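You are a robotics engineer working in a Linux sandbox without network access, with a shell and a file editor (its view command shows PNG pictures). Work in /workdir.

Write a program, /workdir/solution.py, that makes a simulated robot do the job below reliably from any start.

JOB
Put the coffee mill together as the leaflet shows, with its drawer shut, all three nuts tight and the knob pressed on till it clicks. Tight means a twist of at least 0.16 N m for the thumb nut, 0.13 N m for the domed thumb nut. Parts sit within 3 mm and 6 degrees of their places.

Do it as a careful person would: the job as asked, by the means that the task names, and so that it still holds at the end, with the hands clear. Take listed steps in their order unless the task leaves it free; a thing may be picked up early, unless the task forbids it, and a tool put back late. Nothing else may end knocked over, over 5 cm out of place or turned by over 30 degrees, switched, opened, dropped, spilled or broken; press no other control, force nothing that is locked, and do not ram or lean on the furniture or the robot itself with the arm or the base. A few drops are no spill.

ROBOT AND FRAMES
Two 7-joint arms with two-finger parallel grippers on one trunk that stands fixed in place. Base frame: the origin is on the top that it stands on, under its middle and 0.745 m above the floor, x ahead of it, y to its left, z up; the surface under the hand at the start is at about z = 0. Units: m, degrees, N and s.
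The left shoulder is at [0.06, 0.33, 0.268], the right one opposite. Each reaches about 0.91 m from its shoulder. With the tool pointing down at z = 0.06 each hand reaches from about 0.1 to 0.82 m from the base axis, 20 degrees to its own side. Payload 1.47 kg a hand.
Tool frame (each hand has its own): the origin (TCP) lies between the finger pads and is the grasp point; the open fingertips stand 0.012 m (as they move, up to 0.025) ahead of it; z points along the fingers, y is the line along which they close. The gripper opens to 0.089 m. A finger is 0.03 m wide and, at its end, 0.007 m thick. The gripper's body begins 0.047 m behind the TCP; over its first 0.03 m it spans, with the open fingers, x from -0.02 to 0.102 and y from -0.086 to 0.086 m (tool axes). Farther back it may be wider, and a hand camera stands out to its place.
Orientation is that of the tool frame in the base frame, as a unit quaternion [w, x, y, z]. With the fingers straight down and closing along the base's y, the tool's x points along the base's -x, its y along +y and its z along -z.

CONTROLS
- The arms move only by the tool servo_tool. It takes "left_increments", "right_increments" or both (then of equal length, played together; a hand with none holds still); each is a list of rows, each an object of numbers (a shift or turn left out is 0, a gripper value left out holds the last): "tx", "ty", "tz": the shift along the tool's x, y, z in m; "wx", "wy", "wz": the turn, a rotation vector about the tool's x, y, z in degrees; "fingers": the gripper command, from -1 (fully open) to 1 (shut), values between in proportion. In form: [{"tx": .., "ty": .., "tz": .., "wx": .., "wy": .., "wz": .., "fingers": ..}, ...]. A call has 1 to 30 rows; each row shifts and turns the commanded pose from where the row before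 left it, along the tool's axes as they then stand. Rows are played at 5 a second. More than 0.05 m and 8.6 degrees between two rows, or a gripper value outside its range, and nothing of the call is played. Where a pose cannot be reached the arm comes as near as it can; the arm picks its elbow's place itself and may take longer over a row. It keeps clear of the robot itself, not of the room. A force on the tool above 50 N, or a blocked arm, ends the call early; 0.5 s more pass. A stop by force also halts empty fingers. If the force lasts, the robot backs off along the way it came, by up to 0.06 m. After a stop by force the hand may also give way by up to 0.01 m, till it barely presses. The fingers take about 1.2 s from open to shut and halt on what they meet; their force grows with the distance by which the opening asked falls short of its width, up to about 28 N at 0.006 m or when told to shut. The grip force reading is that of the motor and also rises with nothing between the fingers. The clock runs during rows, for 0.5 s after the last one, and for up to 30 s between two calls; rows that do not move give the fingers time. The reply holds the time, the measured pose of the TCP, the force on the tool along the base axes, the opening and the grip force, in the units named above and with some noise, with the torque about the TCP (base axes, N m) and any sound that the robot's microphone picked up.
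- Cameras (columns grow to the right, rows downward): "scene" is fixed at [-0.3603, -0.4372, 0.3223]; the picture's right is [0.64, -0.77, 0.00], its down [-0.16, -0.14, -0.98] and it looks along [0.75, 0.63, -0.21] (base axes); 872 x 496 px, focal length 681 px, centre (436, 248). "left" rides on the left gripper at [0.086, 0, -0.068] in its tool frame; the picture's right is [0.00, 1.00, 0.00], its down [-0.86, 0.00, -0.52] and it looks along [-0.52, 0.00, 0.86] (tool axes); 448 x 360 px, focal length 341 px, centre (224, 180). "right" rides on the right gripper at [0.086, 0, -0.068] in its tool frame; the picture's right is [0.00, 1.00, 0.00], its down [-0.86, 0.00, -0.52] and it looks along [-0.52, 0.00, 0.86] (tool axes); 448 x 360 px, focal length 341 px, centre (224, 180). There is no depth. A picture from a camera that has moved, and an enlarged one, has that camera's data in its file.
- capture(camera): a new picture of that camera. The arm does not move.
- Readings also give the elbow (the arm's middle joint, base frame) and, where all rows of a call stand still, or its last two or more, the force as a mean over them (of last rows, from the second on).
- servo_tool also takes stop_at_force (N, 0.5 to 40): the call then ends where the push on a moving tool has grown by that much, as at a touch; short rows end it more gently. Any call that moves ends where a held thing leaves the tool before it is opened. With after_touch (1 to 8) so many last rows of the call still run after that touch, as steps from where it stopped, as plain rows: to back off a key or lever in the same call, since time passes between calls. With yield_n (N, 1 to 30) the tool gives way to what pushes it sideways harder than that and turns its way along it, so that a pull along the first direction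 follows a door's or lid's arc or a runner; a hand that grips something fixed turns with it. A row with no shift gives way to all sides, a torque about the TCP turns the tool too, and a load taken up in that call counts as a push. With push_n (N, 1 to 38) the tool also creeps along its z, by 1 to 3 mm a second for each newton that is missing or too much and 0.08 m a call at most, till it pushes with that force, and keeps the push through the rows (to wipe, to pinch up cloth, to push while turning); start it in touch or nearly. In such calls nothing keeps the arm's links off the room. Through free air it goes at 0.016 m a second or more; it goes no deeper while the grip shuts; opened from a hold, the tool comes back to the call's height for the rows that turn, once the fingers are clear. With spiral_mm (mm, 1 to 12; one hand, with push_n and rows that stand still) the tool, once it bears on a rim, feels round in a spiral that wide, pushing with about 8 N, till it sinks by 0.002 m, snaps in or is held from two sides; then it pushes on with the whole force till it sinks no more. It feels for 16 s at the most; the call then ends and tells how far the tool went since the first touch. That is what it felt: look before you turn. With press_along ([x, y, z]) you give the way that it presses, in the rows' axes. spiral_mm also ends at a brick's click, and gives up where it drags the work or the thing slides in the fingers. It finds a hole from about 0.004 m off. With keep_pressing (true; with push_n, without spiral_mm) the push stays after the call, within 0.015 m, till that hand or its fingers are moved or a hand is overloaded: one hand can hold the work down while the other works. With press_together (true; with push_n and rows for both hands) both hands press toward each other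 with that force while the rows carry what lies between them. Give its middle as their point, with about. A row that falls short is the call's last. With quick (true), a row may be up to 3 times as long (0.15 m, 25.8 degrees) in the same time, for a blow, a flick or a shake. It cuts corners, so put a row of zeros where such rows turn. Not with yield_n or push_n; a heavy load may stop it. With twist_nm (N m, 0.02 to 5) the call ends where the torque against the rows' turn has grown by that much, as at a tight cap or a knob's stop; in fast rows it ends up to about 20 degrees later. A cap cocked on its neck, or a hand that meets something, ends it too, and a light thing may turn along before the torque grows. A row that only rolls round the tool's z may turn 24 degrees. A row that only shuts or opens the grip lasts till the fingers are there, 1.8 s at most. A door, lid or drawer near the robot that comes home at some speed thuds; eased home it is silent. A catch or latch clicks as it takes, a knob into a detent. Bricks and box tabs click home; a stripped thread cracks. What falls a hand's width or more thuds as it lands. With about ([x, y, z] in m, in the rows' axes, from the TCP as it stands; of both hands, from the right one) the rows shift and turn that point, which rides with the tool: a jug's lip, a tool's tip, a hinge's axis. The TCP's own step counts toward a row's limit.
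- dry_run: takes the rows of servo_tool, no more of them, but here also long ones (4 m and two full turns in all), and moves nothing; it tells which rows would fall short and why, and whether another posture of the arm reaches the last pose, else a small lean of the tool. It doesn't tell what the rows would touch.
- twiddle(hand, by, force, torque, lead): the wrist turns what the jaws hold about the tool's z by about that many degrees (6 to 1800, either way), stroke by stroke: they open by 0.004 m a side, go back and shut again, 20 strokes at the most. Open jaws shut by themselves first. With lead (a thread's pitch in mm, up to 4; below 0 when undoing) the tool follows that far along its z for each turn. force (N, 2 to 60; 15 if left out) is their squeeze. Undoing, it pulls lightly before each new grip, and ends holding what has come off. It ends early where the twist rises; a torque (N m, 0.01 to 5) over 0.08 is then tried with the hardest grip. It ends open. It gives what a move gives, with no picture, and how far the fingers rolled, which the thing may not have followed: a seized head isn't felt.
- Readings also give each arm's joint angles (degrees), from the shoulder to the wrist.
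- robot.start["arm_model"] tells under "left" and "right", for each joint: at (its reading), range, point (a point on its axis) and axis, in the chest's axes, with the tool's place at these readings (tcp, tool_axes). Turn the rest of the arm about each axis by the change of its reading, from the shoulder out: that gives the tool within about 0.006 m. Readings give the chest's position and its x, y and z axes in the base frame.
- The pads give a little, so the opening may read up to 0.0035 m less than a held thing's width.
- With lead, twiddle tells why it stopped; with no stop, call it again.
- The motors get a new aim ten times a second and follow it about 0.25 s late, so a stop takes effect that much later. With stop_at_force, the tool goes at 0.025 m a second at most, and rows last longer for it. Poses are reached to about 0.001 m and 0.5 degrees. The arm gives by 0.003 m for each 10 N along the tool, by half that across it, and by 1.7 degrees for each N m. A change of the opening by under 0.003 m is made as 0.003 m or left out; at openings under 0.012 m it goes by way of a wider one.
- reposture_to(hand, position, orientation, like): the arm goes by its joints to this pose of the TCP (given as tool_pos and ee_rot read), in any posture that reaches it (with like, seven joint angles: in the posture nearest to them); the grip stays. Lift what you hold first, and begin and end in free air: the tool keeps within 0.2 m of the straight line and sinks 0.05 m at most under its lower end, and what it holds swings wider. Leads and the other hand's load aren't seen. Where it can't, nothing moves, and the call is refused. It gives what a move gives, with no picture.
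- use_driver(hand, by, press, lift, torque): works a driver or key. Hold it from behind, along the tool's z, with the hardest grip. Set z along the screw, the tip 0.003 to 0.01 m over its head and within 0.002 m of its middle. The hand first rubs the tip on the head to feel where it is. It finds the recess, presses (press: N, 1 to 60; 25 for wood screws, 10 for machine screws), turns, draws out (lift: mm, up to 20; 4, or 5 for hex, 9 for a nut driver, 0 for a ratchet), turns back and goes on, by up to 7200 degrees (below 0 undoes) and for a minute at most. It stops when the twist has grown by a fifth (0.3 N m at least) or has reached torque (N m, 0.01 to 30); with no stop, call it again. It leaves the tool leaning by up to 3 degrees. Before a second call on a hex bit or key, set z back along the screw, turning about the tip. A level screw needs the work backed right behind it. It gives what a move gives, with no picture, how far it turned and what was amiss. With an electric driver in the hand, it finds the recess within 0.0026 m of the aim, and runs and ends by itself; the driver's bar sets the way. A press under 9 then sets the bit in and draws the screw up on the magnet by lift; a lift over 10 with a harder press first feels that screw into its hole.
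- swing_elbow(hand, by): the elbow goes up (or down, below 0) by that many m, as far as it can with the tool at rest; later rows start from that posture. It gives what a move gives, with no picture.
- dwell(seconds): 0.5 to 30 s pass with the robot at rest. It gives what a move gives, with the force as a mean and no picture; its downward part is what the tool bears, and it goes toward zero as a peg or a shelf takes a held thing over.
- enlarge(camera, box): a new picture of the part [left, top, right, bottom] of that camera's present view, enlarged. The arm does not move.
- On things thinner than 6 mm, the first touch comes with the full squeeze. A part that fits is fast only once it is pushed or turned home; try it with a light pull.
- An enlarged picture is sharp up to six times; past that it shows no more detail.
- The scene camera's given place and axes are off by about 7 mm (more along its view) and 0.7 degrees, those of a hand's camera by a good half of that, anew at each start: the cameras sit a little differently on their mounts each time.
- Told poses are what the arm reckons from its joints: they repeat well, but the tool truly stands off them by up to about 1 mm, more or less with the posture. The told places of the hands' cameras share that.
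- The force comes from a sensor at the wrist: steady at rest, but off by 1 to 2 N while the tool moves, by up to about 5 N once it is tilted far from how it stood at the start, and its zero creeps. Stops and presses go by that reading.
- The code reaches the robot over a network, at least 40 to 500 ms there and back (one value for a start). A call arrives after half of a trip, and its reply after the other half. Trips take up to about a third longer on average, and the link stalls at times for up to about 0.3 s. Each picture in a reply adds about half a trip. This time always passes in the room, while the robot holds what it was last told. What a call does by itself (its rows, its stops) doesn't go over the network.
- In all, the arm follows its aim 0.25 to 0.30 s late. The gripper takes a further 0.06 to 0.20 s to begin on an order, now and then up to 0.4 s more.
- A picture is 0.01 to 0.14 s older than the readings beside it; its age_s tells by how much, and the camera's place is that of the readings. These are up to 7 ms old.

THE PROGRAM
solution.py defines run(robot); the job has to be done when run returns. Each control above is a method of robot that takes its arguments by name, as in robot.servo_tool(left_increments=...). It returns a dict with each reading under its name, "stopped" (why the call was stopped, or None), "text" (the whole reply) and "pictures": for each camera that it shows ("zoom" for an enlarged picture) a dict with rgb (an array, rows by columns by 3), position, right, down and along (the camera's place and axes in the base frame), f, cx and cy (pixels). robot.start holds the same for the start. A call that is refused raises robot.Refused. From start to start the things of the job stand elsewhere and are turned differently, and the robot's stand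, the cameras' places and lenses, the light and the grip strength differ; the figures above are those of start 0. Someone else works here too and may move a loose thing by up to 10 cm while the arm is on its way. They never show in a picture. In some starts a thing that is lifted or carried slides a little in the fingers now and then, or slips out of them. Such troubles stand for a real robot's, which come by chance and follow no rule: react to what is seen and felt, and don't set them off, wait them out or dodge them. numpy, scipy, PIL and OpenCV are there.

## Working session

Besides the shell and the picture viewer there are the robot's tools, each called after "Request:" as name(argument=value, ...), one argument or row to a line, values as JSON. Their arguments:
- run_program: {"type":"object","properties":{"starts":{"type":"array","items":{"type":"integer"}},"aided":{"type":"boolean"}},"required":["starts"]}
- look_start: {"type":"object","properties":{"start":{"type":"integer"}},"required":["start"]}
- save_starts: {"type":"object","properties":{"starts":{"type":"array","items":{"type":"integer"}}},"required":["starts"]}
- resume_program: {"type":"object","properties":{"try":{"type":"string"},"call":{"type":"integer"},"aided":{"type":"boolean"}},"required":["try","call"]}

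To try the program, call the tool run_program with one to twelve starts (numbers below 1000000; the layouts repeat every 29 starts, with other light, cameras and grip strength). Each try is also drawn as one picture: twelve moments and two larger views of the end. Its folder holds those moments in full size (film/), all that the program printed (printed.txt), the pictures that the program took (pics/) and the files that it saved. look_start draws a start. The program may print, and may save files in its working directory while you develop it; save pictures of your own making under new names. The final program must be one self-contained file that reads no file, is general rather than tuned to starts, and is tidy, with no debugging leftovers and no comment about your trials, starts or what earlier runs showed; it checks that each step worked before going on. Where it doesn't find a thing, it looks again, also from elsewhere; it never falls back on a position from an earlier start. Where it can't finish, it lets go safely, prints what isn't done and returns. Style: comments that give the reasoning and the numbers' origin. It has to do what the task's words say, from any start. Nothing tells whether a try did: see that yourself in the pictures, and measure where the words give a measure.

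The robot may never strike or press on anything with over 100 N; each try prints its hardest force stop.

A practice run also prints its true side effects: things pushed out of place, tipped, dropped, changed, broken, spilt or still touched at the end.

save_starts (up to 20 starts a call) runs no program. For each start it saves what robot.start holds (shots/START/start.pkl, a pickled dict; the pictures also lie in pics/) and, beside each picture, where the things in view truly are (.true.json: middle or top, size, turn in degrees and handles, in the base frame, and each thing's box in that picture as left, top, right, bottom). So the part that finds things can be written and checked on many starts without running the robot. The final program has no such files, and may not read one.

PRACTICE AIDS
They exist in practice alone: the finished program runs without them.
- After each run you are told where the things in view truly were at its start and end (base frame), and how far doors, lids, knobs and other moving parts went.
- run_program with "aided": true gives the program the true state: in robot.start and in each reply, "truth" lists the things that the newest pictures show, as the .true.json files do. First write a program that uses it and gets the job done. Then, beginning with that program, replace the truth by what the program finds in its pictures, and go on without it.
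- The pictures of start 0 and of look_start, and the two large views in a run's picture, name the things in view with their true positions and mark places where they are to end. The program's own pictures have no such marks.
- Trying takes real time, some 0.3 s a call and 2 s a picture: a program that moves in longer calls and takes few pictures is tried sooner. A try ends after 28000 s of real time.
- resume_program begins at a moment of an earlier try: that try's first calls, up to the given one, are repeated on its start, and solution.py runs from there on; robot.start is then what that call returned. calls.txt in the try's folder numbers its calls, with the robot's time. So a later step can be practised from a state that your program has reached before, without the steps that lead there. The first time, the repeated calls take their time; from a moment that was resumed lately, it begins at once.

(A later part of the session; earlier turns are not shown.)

Request:
run_program(
  starts=[117,125,134,140],
  aided=true,
)

```text
start 117: the program ran to its end; ended at 2270 s after 1575 calls; force stops 0; side effects: none; picture: runs/037_start117/film.png
truly, at the start (base frame, m): mill case middle [0.29, 0.04, 0.071], turned -90.0 degrees; grounds drawer middle [0.235, 0.334, 0.03], turned 11.0 degrees; burr spindle middle [0.377, 0.16, 0.066], turned 42.0 degrees; burr ring middle [0.275, 0.222, 0.024], turned 46.0 degrees; copper hopper middle [0.389, 0.339, 0.031], turned -79.0 degrees; bridge bar middle [0.33, -0.18, 0.022], turned -90.0 degrees; half lid middle [0.401, -0.118, 0.024], turned -90.0 degrees; half lid middle [0.446, -0.222, 0.021], turned 141.0 degrees; notched wheel middle [0.283, -0.07, 0.016], turned 73.0 degrees; mill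 crank middle [0.258, -0.213, 0.022], turned -90.0 degrees; thumb nut middle [0.195, -0.09, 0.017], turned -90.0 degrees; thumb nut middle [0.157, -0.168, 0.011], turned 57.0 degrees; crank knob middle [0.183, -0.249, 0.024], turned 178.0 degrees; domed thumb nut middle [0.297, -0.299, 0.02], turned -25.0 degrees; yellow t-shirt middle [0.393, -0.428, 0.032], its own corners (two of the hem, then the upper outer ends) [[0.314, -0.433, 0.001], [0.386, -0.425, 0.001], [0.442, -0.527, 0.001], [0.338, -0.352, 0.001]], the middle of its top edge [0.477, -0.451, 0.005], 20% lying open; mill leaflet middle [0.57, 0.117, 0.133], turned -86.0 degrees
truly, at the end (base frame, m): mill case middle [0.29, 0.04, 0.071], turned -90.0 degrees; grounds drawer middle [0.268, 0.039, 0.032], turned -90.0 degrees; copper hopper middle [0.297, 0.041, 0.101], turned 31.0 degrees; bridge bar middle [0.297, 0.041, 0.126], turned -90.0 degrees; half lid middle [0.326, 0.041, 0.129], turned -91.0 degrees; half lid middle [0.269, 0.041, 0.129], turned 90.0 degrees; notched wheel middle [0.297, 0.04, 0.136], turned -46.0 degrees; mill crank middle [0.298, 0.002, 0.154], turned -90.0 degrees; thumb nut middle [0.298, -0.015, 0.137], turned -59.0 degrees; thumb nut middle [0.298, 0.095, 0.137], turned -89.0 degrees; crank knob middle [0.297, -0.04, 0.172], turned -70.0 degrees; domed thumb nut middle [0.298, 0.04, 0.165], turned -113.0 degrees; yellow t-shirt middle [0.393, -0.428, 0.032], its own corners (two of the hem, then the upper outer ends) [[0.314, -0.433, 0.001], [0.386, -0.425, 0.001], [0.442, -0.527, 0.001], [0.338, -0.352, 0.001]], the middle of its top edge [0.477, -0.451, 0.005], 20% lying open; red-checked towel middle [0.42, 0.486, 0.026], its own corners [[0.405, 0.466, 0.001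], [0.522, 0.449, 0.007], [0.396, 0.443, 0.049], [0.288, 0.454, 0.009]], 16% lying open; hopper board middle [0.287, 0.26, 0.013], turned -93.0 degrees; crank board middle [0.3, -0.18, 0.009], turned -90.0 degrees
3 twiddle None [-0.1 -0.6 -6.5] -48 32.4 [ 0.  -0.5  0.4] ['fingers rolled: 720.0', 'strokes: 6'] [('case', [290, 40, 71], -90.0), ('nut', [298, -15, 137], -59.0), ('nut', [298, 95, 137], -90.0), ('nut', [298, 40, 165], 7.0)] 
#1468 twiddle the twist at the wrist rose to the torque asked for [ 0.6 -0.9 -6.3] 12 32.4 [ 0.1 -0.3  0.2] ['fingers rolled: 113.0', 'strokes: 4'] [('case', [290, 40, 71], -90.0), ('nut', [298, -15, 137], -59.0), ('nut', [298, 95, 137], -89.0), ('nut', [298, 40, 165], -113.0)] 
#1484 case 0.83 [ 0.3 -0.3  0.3] -0.02 [v158]
#1484 inspect domed nut [0.86, 0.86] [-0.2  0.3  0.1] 0.0 [('case', [290, 40, 71], -90.0), ('nut', [298, -15, 137], -59.0), ('nut', [298, 95, 137], -89.0), ('nut', [298, 40, 165], -113.0)] [v159]
#1489 case 0.75 [0.4 0.2 0.1] -0.09 [v160]
#1489 crank 0.8 -91.03 1.8 [('case', [290, 40, 71], -90.0), ('crank', [297, 2, 154], -91.0), ('knob', [183, -247, 24], 104.0)] [v161]
=== saved s11 at call 1490  t=2156.9 cpu=147
real 3441 MB 445
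#1490 to seat knob 3.3 tilt 60 
#1490 plan knob right 3.3 tilt 30 grip [18.8  0.  25.4] 14 
#1503 before pick 0.72 [-1.   2.1 -0. ] 90.0 [v162]
#1511 gripped False 26.4 26.8 [ 1.5 -1.   0.1] 
#1512 in hand 0.83 [ 0.2 -0.1 -0.2] [ 0.3 -1.8  0.4] [v163]
#1517 in hand 0.75 [-0.   0.  -0.1] [ 0.  -0.6  0.1] [v164]
#1529 case 0.84 [-1.3  0.1 -0.7] 0.15 [v165]
#1529 base crank 0.76 [-0.2  0.3  0.3] 0.39 [ -0.4   0.7 143.6] [v166]
#1537 in hand 0.75 [-0.1  0.  -0.1] [ 0.  -0.6  0. ] [v167]
#1542 in hand 0.75 [-0.2  0.  -0. ] [ 0.  -0.6  0. ] [v168]
#1543 fed True [0.5 0.3 1. ] 
#1553 on knob [0.1 0.4 2.9] [('case', [290, 40, 71], -90.0), ('knob', [297, -40, 174], -70.0)] 
#1554 pressed 14.0 [1.3 0.6 1.3] [-1.1 -4.2 13.9] [' snap', ''] [('case', [290, 40, 71], -90.0), ('knob', [298, -40, 172], -70.0)] 
#1561 case 0.71 [ 0.7 -0.1  0.2] -0.1 [v169]
#1561 crank 0.57 -90.35 0.32 [('case', [290, 40, 71], -90.0), ('crank', [298, 2, 154], -90.0), ('knob', [297, -40, 172], -70.0), ('board', [300, -180, 9], -90.0)] [v170]
#1568 case 0.88 [-0.1 -0.7  0.2] 0.14 [v171]
#1568 inspect knob [0.74, 0.74] [0.  0.1 0.9] 0.0 [('case', [290, 40, 71], -90.0), ('knob', [297, -40, 172], -70.0)] [v172]
#1573 case 0.71 [-0.   0.6  0.1] -0.13 [v173]
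#1573 crank 0.57 -90.24 0.41 [('case', [290, 40, 71], -90.0), ('crank', [298, 2, 154], -90.0), ('knob', [297, -40, 172], -70.0), ('board', [300, -180, 9], -90.0)] [v174]
=== saved s12 at call 1574  t=2266.7 cpu=155
real 3561 MB 445
The mill is put together.
real 3563 cpu 155

start 125: the program ran to its end; ended at 1326 s after 824 calls; force stops 0; side effects: none; picture: runs/037_start125/film.png
truly, at the start (base frame, m): mill case middle [0.34, 0.09, 0.071], turned -90.0 degrees; grounds drawer middle [0.269, 0.364, 0.03], turned 72.0 degrees; burr spindle middle [0.507, 0.244, 0.043], turned 102.0 degrees; burr ring middle [0.373, 0.223, 0.024], turned -137.0 degrees; copper hopper middle [0.445, 0.39, 0.031], turned -72.0 degrees; bridge bar middle [0.38, -0.13, 0.022], turned -90.0 degrees; half lid middle [0.464, -0.024, 0.024], turned 87.0 degrees; half lid middle [0.429, -0.254, 0.024], turned -179.0 degrees; notched wheel middle [0.308, -0.045, 0.016], turned -90.0 degrees; mill crank middle [0.329, -0.153, 0.022], turned -89.0 degrees; thumb nut middle [0.233, -0.09, 0.017], turned -47.0 degrees; thumb nut middle [0.205, -0.136, 0.009], turned 166.0 degrees; crank knob middle [0.196, -0.237, 0.014], turned -67.0 degrees; domed thumb nut middle [0.535, -0.196, 0.01], turned -65.0 degrees; crank board middle [0.35, -0.13, 0.009], turned -90.0 degrees; mill leaflet middle [0.619, 0.109, 0.133], turned -91.0 degrees
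truly, at the end (base frame, m): mill case middle [0.34, 0.09, 0.071], turned -90.0 degrees; grounds drawer middle [0.318, 0.089, 0.032], turned -90.0 degrees; burr spindle middle [0.348, 0.09, 0.109], turned 114.0 degrees; burr ring middle [0.348, 0.09, 0.08], turned -33.0 degrees; copper hopper middle [0.348, 0.089, 0.101], turned -170.0 degrees; bridge bar middle [0.348, 0.091, 0.126], turned -90.0 degrees; half lid middle [0.464, -0.024, 0.024], turned 87.0 degrees; half lid middle [0.429, -0.254, 0.024], turned -179.0 degrees; notched wheel middle [0.308, -0.045, 0.016], turned -90.0 degrees; mill crank middle [0.329, -0.153, 0.022], turned -89.0 degrees; thumb nut middle [0.348, 0.145, 0.137], turned 131.0 degrees; thumb nut middle [0.348, 0.035, 0.138], turned -174.0 degrees; crank knob middle [0.196, -0.237, 0.014], turned -67.0 degrees; domed thumb nut middle [0.535, -0.196, 0.01], turned -65.0 degrees; hopper board middle [0.35, 0.31, 0.013], turned -90.0 degrees; mill leaflet middle [0.619, 0.109, 0.133], turned -91.0 degrees
es: 4'] [('case', [340, 90, 71], -90.0), ('nut', [233, -90, 17], -47.0), ('nut', [348, 35, 138], -176.0), ('nut', [535, -196, 10], -65.0)] 
#667 case 0.8 [ 0.1 -0.2  0.2] -0.14 [v62]
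#667 inspect thumb nut [0.86, 0.86] [0.2 0.2 0.8] 0.0 [('case', [340, 90, 71], -90.0), ('nut', [233, -90, 17], -47.0), ('nut', [348, 35, 138], -176.0), ('nut', [535, -196, 10], -65.0)] [v63]
=== saved s5 at call 668  t=1029.7 cpu=92
real 1358 MB 409
#668 to seat thumb nut 0.9 tilt 0 
#668 plan thumb nut left 0.9 tilt 0 grip [-0.   0.  28.9] 14 
#680 before pick 0.9 [ 0.4 -0.1 -0.5] 0.0 [v64]
#688 gripped False 23.1 23.2 [ 0.5 -0.7  0.5] 
#689 in hand 0.94 [ 0.2 -0.1 -0.5] [-0.4  0.5  0. ] [v65]
#696 in hand 0.93 [-0.3  0.   0.2] [-0.  -0.1  0. ] [v66]
#708 case 0.88 [0.1 0.3 0. ] -0.01 [v67]
#708 base case 0.91 [0.  0.  0.1] 0.0 [0.  0.  0.1] [v68]
#716 in hand 0.94 [-0.1  0.   0.1] [-0. -0.  0.] [v69]
#721 in hand 0.94 [-0.2  0.   0.2] [-0.  -0.1  0. ] [v70]
#722 fed True [ 0.3  0.2 -0.6] 
#734 before turning 0.86 [-0.7  0.4  6. ] 0.0 [v71]
#741 twiddle None [-0.5  0.3 -2.4] -60 35.9 [-0.1  0.1  0.2] ['fingers rolled: 720.0', 'strokes: 5'] [('case', [340, 90, 71], -90.0), ('nut', [348, 145, 141], -122.0), ('nut', [348, 35, 138], -176.0), ('nut', [535, -196, 10], -65.0)] 
#746 twiddle None [-0.4  0.3 -4.8] -60 35.9 [0.1 0.1 0.3] ['fingers rolled: 720.0', 'strokes: 6'] [('case', [340, 90, 71], -90.0), ('nut', [348, 145, 139], -123.0), ('nut', [348, 35, 138], -176.0), ('nut', [535, -196, 10], -65.0)] 
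#751 twiddle None [-0.1  0.3 -6.5] -61 35.9 [-0.2 -0.2  0.4] ['fingers rolled: 720.0', 'strokes: 6'] [('case', [340, 90, 71], -90.0), ('nut', [348, 145, 137], -124.0), ('nut', [348, 35, 138], -176.0), ('nut', [535, -196, 10], -65.0)] 
#756 twiddle the twist at the wrist rose to the torque asked for [ 0.4  0.3 -7.1] 176 36.4 [-0.4 -0.1  0.5] ['fingers rolled: 84.0', 'strokes: 3'] [('case', [340, 90, 71], -90.0), ('nut', [348, 145, 137], 131.0), ('nut', [348, 35, 138], -174.0), ('nut', [535, -196, 10], -65.0)] 
#765  
Trying again, as the right hand has no free way.
#774  
Trying again, as the right hand has no free way.
#783  
Trying again, as the right hand has no free way.
#792  
Trying again, as the right hand has no free way.
#800  
Trying again, as the right hand has no free way.
#808  
Trying again, as the right hand has no free way.
#816  
Trying again, as the right hand has no free way.
#824  
Trying again, as the right hand has no free way.
ABORT setbacks
real 1774 cpu 100

start 134: the program ran to its end; ended at 2747 s after 1353 calls; force stops 0; side effects: none; picture: runs/037_start134/film.png
truly, at the start (base frame, m): mill case middle [0.282, 0.141, 0.071], turned -85.0 degrees; grounds drawer middle [0.207, 0.442, 0.03], turned 86.0 degrees; burr spindle middle [0.429, 0.308, 0.066], turned 124.0 degrees; burr ring middle [0.269, 0.267, 0.024], turned -74.0 degrees; copper hopper middle [0.4, 0.426, 0.031], turned 130.0 degrees; bridge bar middle [0.33, -0.08, 0.022], turned -90.0 degrees; half lid middle [0.4, -0.018, 0.024], turned -90.0 degrees; half lid middle [0.452, -0.17, 0.02], turned -13.0 degrees; notched wheel middle [0.258, -0.029, 0.016], turned -21.0 degrees; mill crank middle [0.48, -0.074, 0.012], turned -95.0 degrees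; thumb nut middle [0.155, -0.021, 0.009], turned -102.0 degrees; thumb nut middle [0.3, -0.195, 0.017], turned -139.0 degrees; domed thumb nut middle [0.146, -0.071, 0.01], turned -71.0 degrees; mill leaflet middle [0.578, 0.259, 0.133], turned -90.0 degrees; crank board middle [0.3, -0.08, 0.009], turned -90.0 degrees; yellow t-shirt middle [0.393, -0.329, 0.032], its own corners (two of the hem, then the upper outer ends) [[0.314, -0.333, 0.001], [0.386, -0.325, 0.001], [0.442, -0.427, 0.001], [0.338, -0.252, 0.001]], the middle of its top edge [0.477, -0.351, 0.005], 20% lying open
truly, at the end (base frame, m): mill case middle [0.282, 0.142, 0.071], turned -86.0 degrees; grounds drawer middle [0.259, 0.14, 0.032], turned -87.0 degrees; burr spindle middle [0.29, 0.142, 0.109], turned 175.0 degrees; copper hopper middle [0.29, 0.142, 0.101], turned 163.0 degrees; bridge bar middle [0.29, 0.143, 0.126], turned -86.0 degrees; half lid middle [0.32, 0.143, 0.129], turned -86.0 degrees; half lid middle [0.26, 0.14, 0.129], turned 94.0 degrees; notched wheel middle [0.29, 0.142, 0.136], turned 132.0 degrees; mill crank middle [0.293, 0.103, 0.154], turned -85.0 degrees; thumb nut middle [0.294, 0.087, 0.137], turned 18.0 degrees; thumb nut middle [0.286, 0.197, 0.137], turned -133.0 degrees; crank knob middle [0.296, 0.062, 0.172], turned 169.0 degrees; domed thumb nut middle [0.29, 0.142, 0.165], turned -150.0 degrees; yellow t-shirt middle [0.393, -0.329, 0.032], its own corners (two of the hem, then the upper outer ends) [[0.314, -0.333, 0.001], [0.386, -0.325, 0.001], [0.442, -0.427, 0.001], [0.338, -0.252, 0.001]], the middle of its top edge [0.477, -0.351, 0.005], 20% lying open; hopper board middle [0.3, 0.36, 0.013], turned -90.0 degrees; red-checked towel middle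 [0.42, 0.586, 0.026], its own corners [[0.405, 0.566, 0.001], [0.523, 0.549, 0.007], [0.396, 0.543, 0.049], [0.288, 0.554, 0.009]], 16% lying open
t rose to the torque asked for [ 0.3 -0.4 -5.6] -70 32.6 [-0.2 -0.5  0.3] ['fingers rolled: 49.0', 'strokes: 2'] [('case', [282, 142, 71], -86.0), ('nut', [294, 87, 137], 18.0), ('nut', [286, 197, 137], -133.0), ('nut', [290, 142, 165], -151.0)] 
#1237 case 0.87 [-0.2 -0.5 -0.2] 0.04 [v128]
#1237 inspect domed nut [0.9, 0.9] [-0.1 -0.6  0.3] 0.1 [('case', [282, 142, 71], -86.0), ('nut', [294, 87, 137], 18.0), ('nut', [286, 197, 137], -133.0), ('nut', [290, 142, 165], -151.0)] [v129]
#1242 case 0.78 [0.1 0.1 0.3] -0.03 [v130]
#1242 crank 0.76 -90.24 0.79 [('case', [282, 142, 71], -86.0), ('crank', [293, 104, 154], -86.0), ('board', [300, -80, 9], -90.0)] [v131]
=== saved s11 at call 1243  t=2559.3 cpu=159
real 3562 MB 443
#1243 to seat knob 4.0 tilt 60 
#1243 plan knob right 4.0 tilt 30 grip [18.8  0.  25.4] 14 
#1256 before pick 0.12 [ 13.9 -10.5  -2.5] 90.0 [v132]
#1256  
Trying again, as the knob isn't where it was.
#1272 candidate knob [ 180. -252.] (0, 180) 0.76 
#1272 to seat knob 3.3 tilt 60 
#1272 plan knob right 3.3 tilt 30 grip [18.8  0.  25.4] 14 
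#1281 before pick 0.73 [0.4 0.4 0.1] 90.0 [v133]
#1289 gripped False 26.6 26.8 [1.3 0.4 0. ] 
#1290 in hand 0.82 [-0.7 -0.1 -0. ] [ 0.  -2.2 -0. ] [v134]
#1295 in hand 0.78 [-0.2  0.   0.1] [-0.  -2.5 -0. ] [v135]
#1307 case 0.81 [ 0.6 -1.   0.3] -0.06 [v136]
#1307 base crank 0.79 [0.1 0.  0.4] -0.11 [  0.2   0.1 143.2] [v137]
#1315 in hand 0.79 [-0.4 -0.   0.3] [-0.  -2.6 -0.1] [v138]
#1320 in hand 0.78 [-0.3  0.   0.2] [ 0.  -2.   0.1] [v139]
#1321 fed True [ 0.6 -0.2  0.4] 
#1331 on knob [ 0.9 -0.7  1.2] [('case', [282, 142, 71], -86.0), ('knob', [296, 62, 173], 169.0)] 
#1332 pressed 14.0 [ 1.8 -0.5 -0.1] [ 0.8 -5.4 13.7] [' snap', ''] [('case', [282, 142, 71], -86.0), ('knob', [297, 62, 172], 169.0)] 
#1339 case 0.75 [-0.4  1.  -0.3] 0.04 [v140]
#1339 crank 0.6 -89.37 1.12 [('case', [282, 142, 71], -86.0), ('crank', [293, 103, 154], -85.0), ('knob', [296, 62, 172], 169.0), ('board', [300, -80, 9], -90.0)] [v141]
#1346 case 0.87 [-0.3 -0.7  0.3] 0.03 [v142]
#1346 inspect knob [0.76, 0.76] [ 0.  -0.5  0.4] 0.1 [('case', [282, 142, 71], -86.0), ('knob', [296, 62, 172], 169.0)] [v143]
#1351 case 0.74 [ 0.2  0.3 -0.1] -0.14 [v144]
#1351 crank 0.59 -89.18 1.14 [('case', [282, 142, 71], -86.0), ('crank', [293, 103, 154], -85.0), ('knob', [296, 62, 172], 169.0), ('board', [300, -80, 9], -90.0)] [v145]
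=== saved s12 at call 1352  t=2743.3 cpu=173
real 3741 MB 443
The mill is put together.
real 3744 cpu 173

start 140: the program ran to its end; ended at 2674 s after 1624 calls; force stops 0; side effects: none; picture: runs/037_start140/film.png
truly, at the start (base frame, m): mill case middle [0.34, 0.09, 0.071], turned -90.0 degrees; grounds drawer middle [0.292, 0.403, 0.03], turned 3.0 degrees; burr spindle middle [0.474, 0.192, 0.066], turned -121.0 degrees; burr ring middle [0.305, 0.265, 0.024], turned -4.0 degrees; copper hopper middle [0.452, 0.373, 0.031], turned -25.0 degrees; bridge bar middle [0.38, -0.13, 0.022], turned -90.0 degrees; half lid middle [0.437, -0.031, 0.024], turned -2.0 degrees; half lid middle [0.45, -0.192, 0.024], turned -90.0 degrees; notched wheel middle [0.324, -0.053, 0.016], turned -26.0 degrees; mill crank middle [0.238, -0.144, 0.022], turned 128.0 degrees; thumb nut middle [0.234, -0.064, 0.017], turned 1.0 degrees; thumb nut middle [0.514, -0.237, 0.007], turned 76.0 degrees; crank knob middle [0.169, -0.184, 0.014], turned 101.0 degrees; domed thumb nut middle [0.51, -0.101, 0.011], turned -123.0 degrees; crank board middle [0.35, -0.13, 0.009], turned -90.0 degrees; mill leaflet middle [0.63, 0.21, 0.133], turned -90.0 degrees
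truly, at the end (base frame, m): mill case middle [0.34, 0.09, 0.071], turned -90.0 degrees; grounds drawer middle [0.318, 0.089, 0.032], turned -90.0 degrees; burr spindle middle [0.348, 0.09, 0.109], turned 82.0 degrees; burr ring middle [0.348, 0.09, 0.08], turned -80.0 degrees; copper hopper middle [0.348, 0.091, 0.101], turned -139.0 degrees; bridge bar middle [0.348, 0.091, 0.126], turned -90.0 degrees; half lid middle [0.377, 0.091, 0.129], turned -91.0 degrees; half lid middle [0.318, 0.091, 0.129], turned 90.0 degrees; notched wheel middle [0.348, 0.09, 0.136], turned 12.0 degrees; mill crank middle [0.349, 0.051, 0.154], turned -89.0 degrees; thumb nut middle [0.348, 0.145, 0.137], turned -142.0 degrees; thumb nut middle [0.348, 0.035, 0.137], turned -133.0 degrees; crank knob middle [0.35, 0.01, 0.172], turned 124.0 degrees; domed thumb nut middle [0.348, 0.09, 0.165], turned -69.0 degrees; yellow t-shirt middle [0.443, -0.379, 0.032], its own corners (two of the hem, then the upper outer ends) [[0.364, -0.383, 0.001], [0.436, -0.375, 0.001], [0.492, -0.477, 0.001], [0.388, -0.302, 0.001]], the middle of its top edge [0.527, -0.401, 0.005], 20% lying open; red-checked towel middle [0.47, 0.536, 0.026], its own corners [[0.455, 0.516, 0.001], [0.573, 0.499, 0.007], [0.446, 0.493, 0.049], [0.338, 0.504, 0.009]], 16% lying open
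[-0.2 -1.1  0.1] 0.1 [v149]
#1492 inspect domed nut [0.81, 0.81] [-0.5  0.3 -0.3] 0.1 [('case', [340, 90, 71], -90.0), ('nut', [348, 145, 137], -142.0), ('nut', [348, 35, 137], -133.0), ('nut', [348, 90, 165], -70.0)] [v150]
#1497 case 0.82 [0.1 0.6 0.2] -0.16 [v151]
#1497 crank 0.77 -89.09 0.82 [('case', [340, 90, 71], -90.0), ('crank', [348, 52, 154], -89.0), ('knob', [169, -184, 14], 101.0), ('board', [350, -130, 9], -90.0)] [v152]
=== saved s11 at call 1498  t=2481.2 cpu=217
real 3567 MB 437
#1498 setting down [ 270.1 -124.    23.6] 90.0 7.25 
#1498 plan knob right 1.5 tilt 30 grip [-17.7  -6.   18. ] 14 
#1511 before pick 0.82 [0.5 0.4 0.4] 90.0 [v153]
#1516 gripped False 36.1 36 [-0.4 -1.2 -0.4] 
#1517 in hand 0.89 [-0.2  0.4 -0.5] [-0.2  0.  -0.3] [v154]
#1533 fed True [ 0.   0.4 -0.1] 
#1540 set down knob 0.76 [ 0.  -1.   0.1] 90 [v155]
#1540 to seat knob 3.2 tilt 59 
#1540 plan knob left 3.2 tilt 30 grip [18.8  0.  25.4] 14 
#1555 before pick 0.7 [ 0.7 -0.4 -0.1] 90.0 [v156]
#1563 gripped False 26.9 26.8 [-1.   0.9  2.4] 
#1564 in hand 0.76 [-0.4  0.2 -0. ] [ 0.4 -1.7  0.8] [v157]
#1569 in hand 0.77 [ 0.1 -0.  -0. ] [-0. -1. -0.] [v158]
#1581 case 0.69 [ 0.5 -0.5  0.1] 0.75 [v159]
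#1581 base crank 0.71 [ 0.2  0.2 -0.2] -0.99 [  0.2   0.5 143.9] [v160]
#1589 in hand 0.78 [-0.3 -0.   0.1] [-0.  -2.9 -0.1] [v161]
#1594 in hand 0.77 [-0.2 -0.   0.1] [-0.  -2.7 -0.1] [v162]
#1595 fed True [-0.  -0.5  0.8] 
#1601 on knob [ 0.4 -0.5  1.2] [('case', [340, 90, 71], -90.0), ('knob', [349, 10, 174], 125.0)] 
#1602 pressed 14.0 [1.8 0.  0.6] [-1.2 -4.4 14.2] ['', ''] [('case', [340, 90, 71], -90.0), ('knob', [351, 10, 173], 125.0)] 
#1603 pressed 26.0 [ 3.3  0.7 -0.4] [-2.3 -7.9 25.7] [' snap', ''] [('case', [340, 90, 71], -90.0), ('knob', [352, 11, 172], 125.0)] 
#1610 case 0.73 [-0.5  0.5 -0.1] -0.85 [v163]
#1610 crank 0.54 -88.21 0.9 [('case', [340, 90, 71], -90.0), ('crank', [349, 51, 154], -89.0), ('knob', [350, 10, 172], 124.0), ('board', [350, -130, 9], -90.0)] [v164]
#1617 case 0.92 [-0.5  0.3  0.2] 0.44 [v165]
#1617 inspect knob [0.78, 0.77] [ 0.  -0.2  0.2] 0.1 [('case', [340, 90, 71], -90.0), ('knob', [350, 10, 172], 124.0)] [v166]
#1622 case 0.74 [ 0.3 -0.1 -0.5] -0.47 [v167]
#1622 crank 0.54 -88.29 0.97 [('case', [340, 90, 71], -90.0), ('crank', [349, 51, 154], -89.0), ('knob', [350, 10, 172], 124.0), ('board', [350, -130, 9], -90.0)] [v168]
=== saved s12 at call 1623  t=2671.3 cpu=232
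real 3768 MB 437
The mill is put together.
real 3770 cpu 232
```

```bash
cd /workdir; for r in 117 125 134 140; do echo == $r; grep -h "Trying again\|FAULT\|nudge\|making room\|refused" runs/037_start$r/printed.txt | cut -c1-160 | head -20; done; sed -n '750,800p' runs/037_start125/log.txt | cut -c1-330
```

```text
== 117
Trying again, as the drawer isn't where it was.
#870 FAULT Traceback (most recent call last):
Trying again, as index 448 is out of bounds for axis 1 with size 448.
Trying again, as the thumb nut doesn't go on.
== 125
Trying again, as the right hand has no free way.
Trying again, as the right hand has no free way.
Trying again, as the right hand has no free way.
Trying again, as the right hand has no free way.
Trying again, as the right hand has no free way.
Trying again, as the right hand has no free way.
Trying again, as the right hand has no free way.
Trying again, as the right hand has no free way.
== 134
Trying again, as the knob isn't where it was.
== 140
Trying again, as the burr ring slipped out of the fingers.
Trying again, as the thumb nut has slid in the fingers.
Trying again, as the crank slipped out of the fingers.
Trying again, as the crank has slid in the fingers.
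Trying again, as the right hand finds no place to look from.
Trying again, as the grip on the domed nut failed.
Trying again, as the domed nut isn't where it was.
#750 servo_tool {'right_increments': '3 rows', 'stop_at_force': 7.0} stopped=None | t: 1228.2 | left_tool_pos: [0.3198, 0.4499, 0.3299] | left_ee_rot: [-0.002, -0.572, 0.82, 0.0] | left_wrist_force: [0.6, -1.2, 0.4] | left_mean force: [0.57, -1.11, 0.38] | left_wrist_torque: [0.18, 0.1, -0.02] | left_gripper_width: 0.0377 | left
#751 twiddle {'hand': 'right', 'by': 720.0, 'lead': 1.0, 'torque': 0.22} stopped=None | t: 1280.2 | left_tool_pos: [0.3198, 0.4499, 0.3299] | left_ee_rot: [-0.002, -0.572, 0.82, 0.0] | left_wrist_force: [0.5, -1.1, 0.6] | left_mean force: [0.48, -1.12, 0.37] | left_wrist_torque: [0.16, 0.08, -0.01] | left_gripper_width: 0.0377 |
#752 servo_tool {'right_increments': '3 rows', 'stop_at_force': 7.0} stopped=None | t: 1281.6 | left_tool_pos: [0.3198, 0.4499, 0.3299] | left_ee_rot: [-0.002, -0.572, 0.82, 0.0] | left_wrist_force: [0.3, -1.0, 0.3] | left_mean force: [0.46, -1.09, 0.39] | left_wrist_torque: [0.14, 0.06, -0.02] | left_gripper_width: 0.0377 | lef
#753 servo_tool {'right_increments': '3 rows', 'stop_at_force': 7.0} stopped=None | t: 1283.0 | left_tool_pos: [0.3198, 0.4499, 0.3299] | left_ee_rot: [-0.002, -0.572, 0.82, 0.0] | left_wrist_force: [0.5, -1.1, 0.3] | left_mean force: [0.45, -1.06, 0.38] | left_wrist_torque: [0.15, 0.09, -0.02] | left_gripper_width: 0.0377 | lef
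#754 servo_tool {'right_increments': '3 rows', 'stop_at_force': 7.0} stopped=None | t: 1284.3 | left_tool_pos: [0.3198, 0.4499, 0.3299] | left_ee_rot: [-0.002, -0.572, 0.82, 0.0] | left_wrist_force: [0.4, -1.2, 0.2] | left_mean force: [0.47, -1.07, 0.38] | left_wrist_torque: [0.18, 0.08, -0.02] | left_gripper_width: 0.0377 | lef
#755 servo_tool {'right_increments': '3 rows', 'stop_at_force': 7.0} stopped=None | t: 1285.7 | left_tool_pos: [0.3198, 0.4499, 0.3299] | left_ee_rot: [-0.002, -0.572, 0.82, 0.0] | left_wrist_force: [0.6, -1.1, 0.2] | left_mean force: [0.5, -1.06, 0.36] | left_wrist_torque: [0.15, 0.1, -0.02] | left_gripper_width: 0.0377 | left_
#756 twiddle {'hand': 'right', 'by': 720.0, 'lead': 1.0, 'torque': 0.22} stopped=the twist at the wrist rose to the torque asked for | t: 1301.5 | left_tool_pos: [0.3198, 0.4499, 0.3299] | left_ee_rot: [-0.002, -0.572, 0.82, 0.0] | left_wrist_force: [0.5, -0.9, 0.3] | left_mean force: [0.47, -1.04, 0.37] | left_wrist_torque: [0.
#757 servo_tool {'right_increments': '6 rows'} stopped=None | t: 1303.5 | left_tool_pos: [0.3198, 0.4499, 0.3299] | left_ee_rot: [-0.002, -0.572, 0.82, 0.0] | left_wrist_force: [0.4, -1.0, 0.2] | left_mean force: [0.46, -1.04, 0.38] | left_wrist_torque: [0.15, 0.07, -0.01] | left_gripper_width: 0.0377 | left_gripper_force: 0.1 |
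#758 dry_run {'right_increments': '1 rows'} stopped=None | every row is in reach
#759 dry_run {'right_increments': '1 rows'} stopped=None | every row is in reach
#760 dry_run {'right_increments': '1 rows'} stopped=None | every row is in reach
#761 dry_run {'right_increments': '1 rows'} stopped=None | every row is in reach
#762 dry_run {'right_increments': '1 rows'} stopped=None | every row is in reach
#763 dry_run {'right_increments': '1 rows'} stopped=None | right hand would fall short: row 1 (row 1: joint 7 at its end (1 is at the shoulder); short by 0.036 m and 0.0 degrees; no clear posture reaches the last pose from here; it does with the tool turned by [30.0, 5.0, 0.0] degrees about the base axes)
#764 dry_run {'right_increments': '1 rows'} stopped=None | right hand would fall short: row 1 (row 1: joint 7 at its end (1 is at the shoulder); short by 0.098 m and 0.0 degrees; no clear posture reaches the last pose from here; it does with the tool turned by [25.0, -17.0, 0.0] degrees about the base axes)
#765 dry_run {'right_increments': '1 rows'} stopped=None | every row is in reach
#766 servo_tool {'right_increments': '1 rows'} stopped=None | t: 1307.0 | left_tool_pos: [0.3198, 0.4499, 0.3299] | left_ee_rot: [-0.002, -0.572, 0.82, 0.0] | left_wrist_force: [0.5, -1.1, 0.3] | left_mean force: [0.45, -1.03, 0.36] | left_wrist_torque: [0.15, 0.08, -0.02] | left_gripper_width: 0.0377 | left_gripper_force: 0.0 |
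#767 dry_run {'right_increments': '1 rows'} stopped=None | every row is in reach
#768 dry_run {'right_increments': '1 rows'} stopped=None | every row is in reach
#769 dry_run {'right_increments': '1 rows'} stopped=None | every row is in reach
#770 dry_run {'right_increments': '1 rows'} stopped=None | every row is in reach
#771 dry_run {'right_increments': '1 rows'} stopped=None | every row is in reach
#772 dry_run {'right_increments': '1 rows'} stopped=None | right hand would fall short: row 1 (row 1: joint 7 at its end (1 is at the shoulder); short by 0.036 m and 0.0 degrees; no clear posture reaches the last pose from here; it does with the tool turned by [30.0, 5.0, 0.0] degrees about the base axes)
#773 dry_run {'right_increments': '1 rows'} stopped=None | right hand would fall short: row 1 (row 1: joint 7 at its end (1 is at the shoulder); short by 0.098 m and 0.0 degrees; no clear posture reaches the last pose from here; it does with the tool turned by [25.0, -17.0, 0.0] degrees about the base axes)
#774 dry_run {'right_increments': '1 rows'} stopped=None | every row is in reach
#775 servo_tool {'right_increments': '1 rows'} stopped=None | t: 1310.5 | left_tool_pos: [0.3198, 0.4499, 0.3299] | left_ee_rot: [-0.002, -0.572, 0.82, 0.0] | left_wrist_force: [0.6, -1.0, 0.3] | left_mean force: [0.48, -1.06, 0.4] | left_wrist_torque: [0.15, 0.09, -0.02] | left_gripper_width: 0.0377 | left_gripper_force: 0.1 | 
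#776 dry_run {'right_increments': '1 rows'} stopped=None | every row is in reach
#777 dry_run {'right_increments': '1 rows'} stopped=None | every row is in reach
#778 dry_run {'right_increments': '1 rows'} stopped=None | every row is in reach
#779 dry_run {'right_increments': '1 rows'} stopped=None | every row is in reach
#780 dry_run {'right_increments': '1 rows'} stopped=None | every row is in reach
#781 dry_run {'right_increments': '1 rows'} stopped=None | right hand would fall short: row 1 (row 1: joint 7 at its end (1 is at the shoulder); short by 0.036 m and 0.0 degrees; no clear posture reaches the last pose from here; it does with the tool turned by [30.0, 5.0, 0.0] degrees about the base axes)
#782 dry_run {'right_increments': '1 rows'} stopped=None | right hand would fall short: row 1 (row 1: joint 7 at its end (1 is at the shoulder); short by 0.098 m and 0.0 degrees; no clear posture reaches the last pose from here; it does with the tool turned by [25.0, -17.0, 0.0] degrees about the base axes)
#783 dry_run {'right_increments': '1 rows'} stopped=None | every row is in reach
#784 servo_tool {'right_increments': '1 rows'} stopped=None | t: 1313.8 | left_tool_pos: [0.3198, 0.4499, 0.3299] | left_ee_rot: [-0.002, -0.572, 0.82, 0.0] | left_wrist_force: [0.3, -1.1, 0.3] | left_mean force: [0.47, -1.12, 0.4] | left_wrist_torque: [0.16, 0.05, -0.02] | left_gripper_width: 0.0377 | left_gripper_force: 0.0 | 
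#785 dry_run {'right_increments': '1 rows'} stopped=None | every row is in reach
#786 dry_run {'right_increments': '1 rows'} stopped=None | every row is in reach
#787 dry_run {'right_increments': '1 rows'} stopped=None | every row is in reach
#788 dry_run {'right_increments': '1 rows'} stopped=None | every row is in reach
#789 dry_run {'right_increments': '1 rows'} stopped=None | every row is in reach
#790 dry_run {'right_increments': '1 rows'} stopped=None | right hand would fall short: row 1 (row 1: joint 7 at its end (1 is at the shoulder); short by 0.036 m and 0.0 degrees; no clear posture reaches the last pose from here; it does with the tool turned by [30.0, 5.0, 0.0] degrees about the base axes)
#791 dry_run {'right_increments': '1 rows'} stopped=None | right hand would fall short: row 1 (row 1: joint 7 at its end (1 is at the shoulder); short by 0.098 m and 0.0 degrees; no clear posture reaches the last pose from here; it does with the tool turned by [25.0, -17.0, 0.0] degrees about the base axes)
#792 dry_run {'right_increments': '1 rows'} stopped=None | every row is in reach
#793 dry_run {'right_increments': '1 rows'} stopped=None | every row is in reach
#794 dry_run {'right_increments': '1 rows'} stopped=None | every row is in reach
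#795 dry_run {'right_increments': '1 rows'} stopped=None | every row is in reach
#796 dry_run {'right_increments': '1 rows'} stopped=None | every row is in reach
#797 dry_run {'right_increments': '1 rows'} stopped=None | every row is in reach
#798 dry_run {'right_increments': '1 rows'} stopped=None | right hand would fall short: row 1 (row 1: joint 7 at its end (1 is at the shoulder); short by 0.036 m and 0.0 degrees; no clear posture reaches the last pose from here; it does with the tool turned by [30.0, 5.0, 0.0] degrees about the base axes)
#799 dry_run {'right_increments': '1 rows'} stopped=None | right hand would fall short: row 1 (row 1: joint 7 at its end (1 is at the shoulder); short by 0.098 m and 0.0 degrees; no clear posture reaches the last pose from here; it does with the tool turned by [25.0, -17.0, 0.0] degrees about the base axes)
#800 dry_run {'right_increments': '1 rows'} stopped=None | every row is in reach
```

```bash
cd /workdir && grep -A14 FAULT runs/037_start117/printed.txt | cut -c1-200; grep "^#757\|^#766\|^#741\|^#726\|^#723\|^#724\|^#725" runs/037_start125/log.txt | sed 's/.*right_tool_pos/right_tool_pos/' | cut -c1-400; grep -n "thumb nut" runs/037_start125/printed.txt | cut -c1-120; sed -n 120,200p dev/mock.py
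```

```text
#870 FAULT Traceback (most recent call last):
  File "/workdir/src/h_job.py", line 553, in assemble
    part.done = self.fit_part(part)
                ~~~~~~~~~~~~~^^^^^^
  File "/workdir/src/h_job.py", line 528, in fit_part
    self.bring(part)
    ~~~~~~~~~~^^^^^^
  File "/workdir/src/h_job.py", line 119, in bring
    self.carry(part, seat, plan)
    ~~~~~~~~~~^^^^^^^^^^^^^^^^^^
  File "/workdir/src/h_job.py", line 89, in carry
    self.hover(hand, seat, plan.index)
    ~~~~~~~~~~^^^^^^^^^^^^^^^^^^^^^^^^
  File "/workdir/src/g_work.py", line 426, in hover
    hand.doubt = not self.measure_case(wide, part)  # a large part may hide the case
right_tool_pos: [0.3197, -0.4497, 0.3299] | right_ee_rot: [0.001, 0.574, 0.819, 0.001] | right_wrist_force: [0.1, 0.1, 0.3] | right_mean force: [0.05, 0.16, 0.22] | right_wrist_torque: [-0.01, 0.01, 0.02] | right_gripper_width: 0.0356 | right_gripper_force: 0.0 | right_joint angles: [-23.7, -37.9, -0.7, 133.3, -0.4, 84.5, -134.3] | right_elbow: [-0.067, -0.2751, 0.531] | left joints allow a turn a
right_tool_pos: [0.3197, -0.4497, 0.3299] | right_ee_rot: [0.001, 0.574, 0.819, 0.001] | right_wrist_force: [0.1, 0.0, 0.2] | right_mean force: [0.05, 0.16, 0.21] | right_wrist_torque: [-0.01, 0.01, 0.02] | right_gripper_width: 0.0356 | right_gripper_force: 0.2 | right_joint angles: [-23.7, -37.9, -0.7, 133.3, -0.4, 84.5, -134.3] | right_elbow: [-0.067, -0.2751, 0.531] | left joints allow a turn a
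right_tool_pos: [0.3197, -0.4496, 0.3299] | right_ee_rot: [0.001, 0.574, 0.819, 0.001] | right_wrist_force: [0.0, 0.2, 0.3] | right_wrist_torque: [-0.03, -0.01, 0.02] | right_gripper_width: 0.0356 | right_gripper_force: 0.1 | right_joint angles: [-23.7, -37.9, -0.7, 133.3, -0.4, 84.5, -134.3] | right_elbow: [-0.067, -0.2751, 0.531] | chest position: [-0.0, 0.0, 0.2681] | chest axes: [[1.0, 0.0001,
right_tool_pos: [0.3197, -0.4497, 0.3299] | right_ee_rot: [0.001, 0.574, 0.819, 0.001] | right_wrist_force: [0.1, 0.3, 0.2] | right_mean force: [0.01, 0.18, 0.24] | right_wrist_torque: [-0.04, 0.01, 0.02] | right_gripper_width: 0.0356 | right_gripper_force: 0.0 | right_joint angles: [-23.7, -37.9, -0.7, 133.3, -0.4, 84.5, -134.3] | right_elbow: [-0.067, -0.2751, 0.531] | right joints allow a turn 
right_tool_pos: [0.3473, 0.1453, 0.1623] | right_ee_rot: [0.005, 1.0, -0.003, 0.004] | right_wrist_force: [-0.1, 0.1, 0.2] | right_mean force: [-0.07, 0.11, 0.24] | right_wrist_torque: [-0.03, -0.02, 0.02] | right_gripper_width: 0.0359 | right_gripper_force: 0.0 | right_joint angles: [72.0, 20.5, -14.7, 102.1, 5.1, 58.3, 55.9] | right_elbow: [0.1189, -0.1908, 0.5249] | chest position: [-0.0, 0.0, 
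right_tool_pos: [0.3483, 0.1452, 0.2029] | right_ee_rot: [-0.002, -0.461, 0.887, 0.0] | right_wrist_force: [-0.2, -0.2, 0.3] | right_mean force: [-0.16, -0.26, 0.42] | right_wrist_torque: [0.03, -0.06, 0.01] | right_gripper_width: 0.0364 | right_gripper_force: 0.1 | right_joint angles: [93.7, 22.4, -41.2, 98.1, 16.1, 65.7, 173.0] | right_elbow: [0.0849, -0.18, 0.5239] | right joints allow a turn a
right_tool_pos: [0.3482, 0.1452, 0.2027] | right_ee_rot: [-0.002, -0.461, 0.887, 0.0] | right_wrist_force: [-0.1, -0.1, 0.3] | right_mean force: [-0.16, -0.13, 0.34] | right_wrist_torque: [0.01, -0.05, 0.02] | right_gripper_width: 0.0364 | right_gripper_force: 0.1 | right_joint angles: [93.7, 22.4, -41.2, 98.1, 16.1, 65.7, 173.0] | right_elbow: [0.0849, -0.18, 0.5239] | right joints allow a turn a
13:#158 candidate thumb nut [ 204. -136.] (0, 180) 0.85 
14:#163 candidate thumb nut [232. -88.] (0, 180) 0.91 
16:drawer ([268.0, 365.0, 29.0], 0); spindle ([507.0, 244.0, 42.0], 65); burr ring ([373.0, 224.0, 24.0], 0); hopper ([4
103:#559 to seat thumb nut 3.1 tilt 45 
104:#559 plan thumb nut left 3.1 tilt 19 grip [-7.   0.  30.1] 14 
122:#667 inspect thumb nut [0.86, 0.86] [0.2 0.2 0.8] 0.0 [('case', [340, 90, 71], -90.0), ('nut', [233, -90, 17], -47.0
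125:#668 to seat thumb nut 0.9 tilt 0 
126:#668 plan thumb nut left 0.9 tilt 0 grip [-0.   0.  28.9] 14 
            print('NOWAY',hand.name,hand.part and hand.part.name,hand.pose[:3,3],round(angle(hand.pose[:3,2],-Z)),worst(hand.pose),'->',goal[:3,3],round(angle(goal[:3,2],-Z)),worst(goal),hand.read('joint angles'),[f.name for f in __import__('traceback').extract_stack()[-5:-1]])
            for up,post in b.routes(hand,goal,lambda p:True):
                over=hand.joints.forward(post[-1])
                ac=np.vstack([np.linspace(a,c,int(norm(c-a)/4)+2) for a,c in zip(post,post[1:])])
                print('   ',round(up[2,3]),len(post),'up',min(map(worst,between(hand.pose,up,18))),'across',min(worst(hand.joints.forward(q)) for q in ac),'down',min(map(worst,between(over,goal,18))),all(hand.keeps_off(q,sol) for q in ac[1:-1]))
            os._exit(0)
        raise
Bench.travel=travel
import re,builtins
def pr(*a,**k):
    out.append(' '.join(map(str,a))); R.bad=getattr(R,'bad',0)+1
    if R.bad>3: print('   STUCK',R.step,' | '.join(out)[:900]); os._exit(0)
dv.trace,dv.checkpoint,dv.print=trace,checkpoint,pr
import functools,faulthandler; faulthandler.dump_traceback_later(int(os.environ.get('FH',280)),exit=True)
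run=sys.argv[1]; R=Mock(); print=functools.partial(builtins.print,flush=True)
b=restore(R,f'/workdir/runs/{run}/state_{sys.argv[2] if len(sys.argv)>2 else "found"}.pkl',Job,int(run.split('start')[1])); R.attach(b); R.t=time.process_time(); R.step='start'
for p in b.scene.parts:
    if p.due is None:
        if p.shape is KNOB and abs(tilt_of(p.pose)-90)<25: p.pose=spun(p.pose,p.middle,swing(p.pose[:3,2],p.pose[:3,2]*[1,1,0]))
        p.pose=b.scene.rested(p.shape,p.pose)
if os.environ.get('FUZZ'):
    from q2 import upto
    rng=np.random.default_rng(int(os.environ['FUZZ'])); runs=[d.split('/')[3] for d in sorted(glob.glob('/workdir/runs/02[5-8]_start*/state_found.pkl'))]
    for trial in range(int(os.environ.get('N',12))):
        k=int(rng.choice(eval(os.environ.get('K','[1,2,5,5,9,11,11,12,12]')))); run=rng.choice(runs); b0=upto(run,k); R=Mock(); R.start=b0.hands[0].robot.start; b=b0
        for h in b.hands: h.robot=R
        R.attach(b); R.step='start'; p=b.scene.parts[k]; sc=b.scene
        ti=rng.choice({SPINDLE:[90],KNOB:[90],RING:[0,90,180],WHEEL:[0,90],NUT:[0,90,180],DOME:[0,90,180]}.get(p.shape,[0])); home=p.middle
        while True:
            T=turn(Z,rng.uniform(0,360))@turn(Y,ti); xy=home[:2]+rng.uniform(-90,90,2); T=shift(*(xy-apply(T,p.shape.middle)[:2]),-lowest(p.shape,T))@T
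            P=apply(T,p.shape.skin); ins=np.mean([max(bd.shape.exact(apply(inv(bd.pose),P*[1,1,0]+[0,0,5])).__lt__(0).mean() for bd in sc.boards if bd.shape is BOARD)])
            T=shift(z=10*(ins>.9))@T
            if sc.is_bare(np.r_[xy,0]) and gap(apply(T,p.shape.skin)+Z,sc.solids(p))>.5 and min(norm(xy-h.shoulder[:2]) for h in b.hands)>170 and xy[0]>150: break
        p.pose=T; t0=time.process_time(); out.clear(); ok=False; m=p.middle
        for n in range(6):
            try:
                if p.pose is None: p.pose=KEEP[p]
                b.bring(p)
            except Setback as e: out.append('!!'+str(e))
            if p.due is not None: ok=True; break
        print('ok ' if ok else 'BAD',run,p.name,ti,m.round(),f'n={n+1} {time.process_time()-t0:.0f}s',R.worst.get('room',[0])[0],' | '.join(o.replace(p.name+' ','') for o in out if 'inf' not in o)[:260] if n or not ok else '')
    os._exit(0)
print(run); b.assemble(); b.stand_clear()
if hasattr(R,'vis'): print('   vis',', '.join(R.vis))
if out: print('   LEFT',' | '.join(out)[:1500])
print('   ->',[p.name for p in b.scene.parts if not p.done] or 'done','calls',R.n,'cpu',round(time.process_time()),R.worst,flush=True)
```

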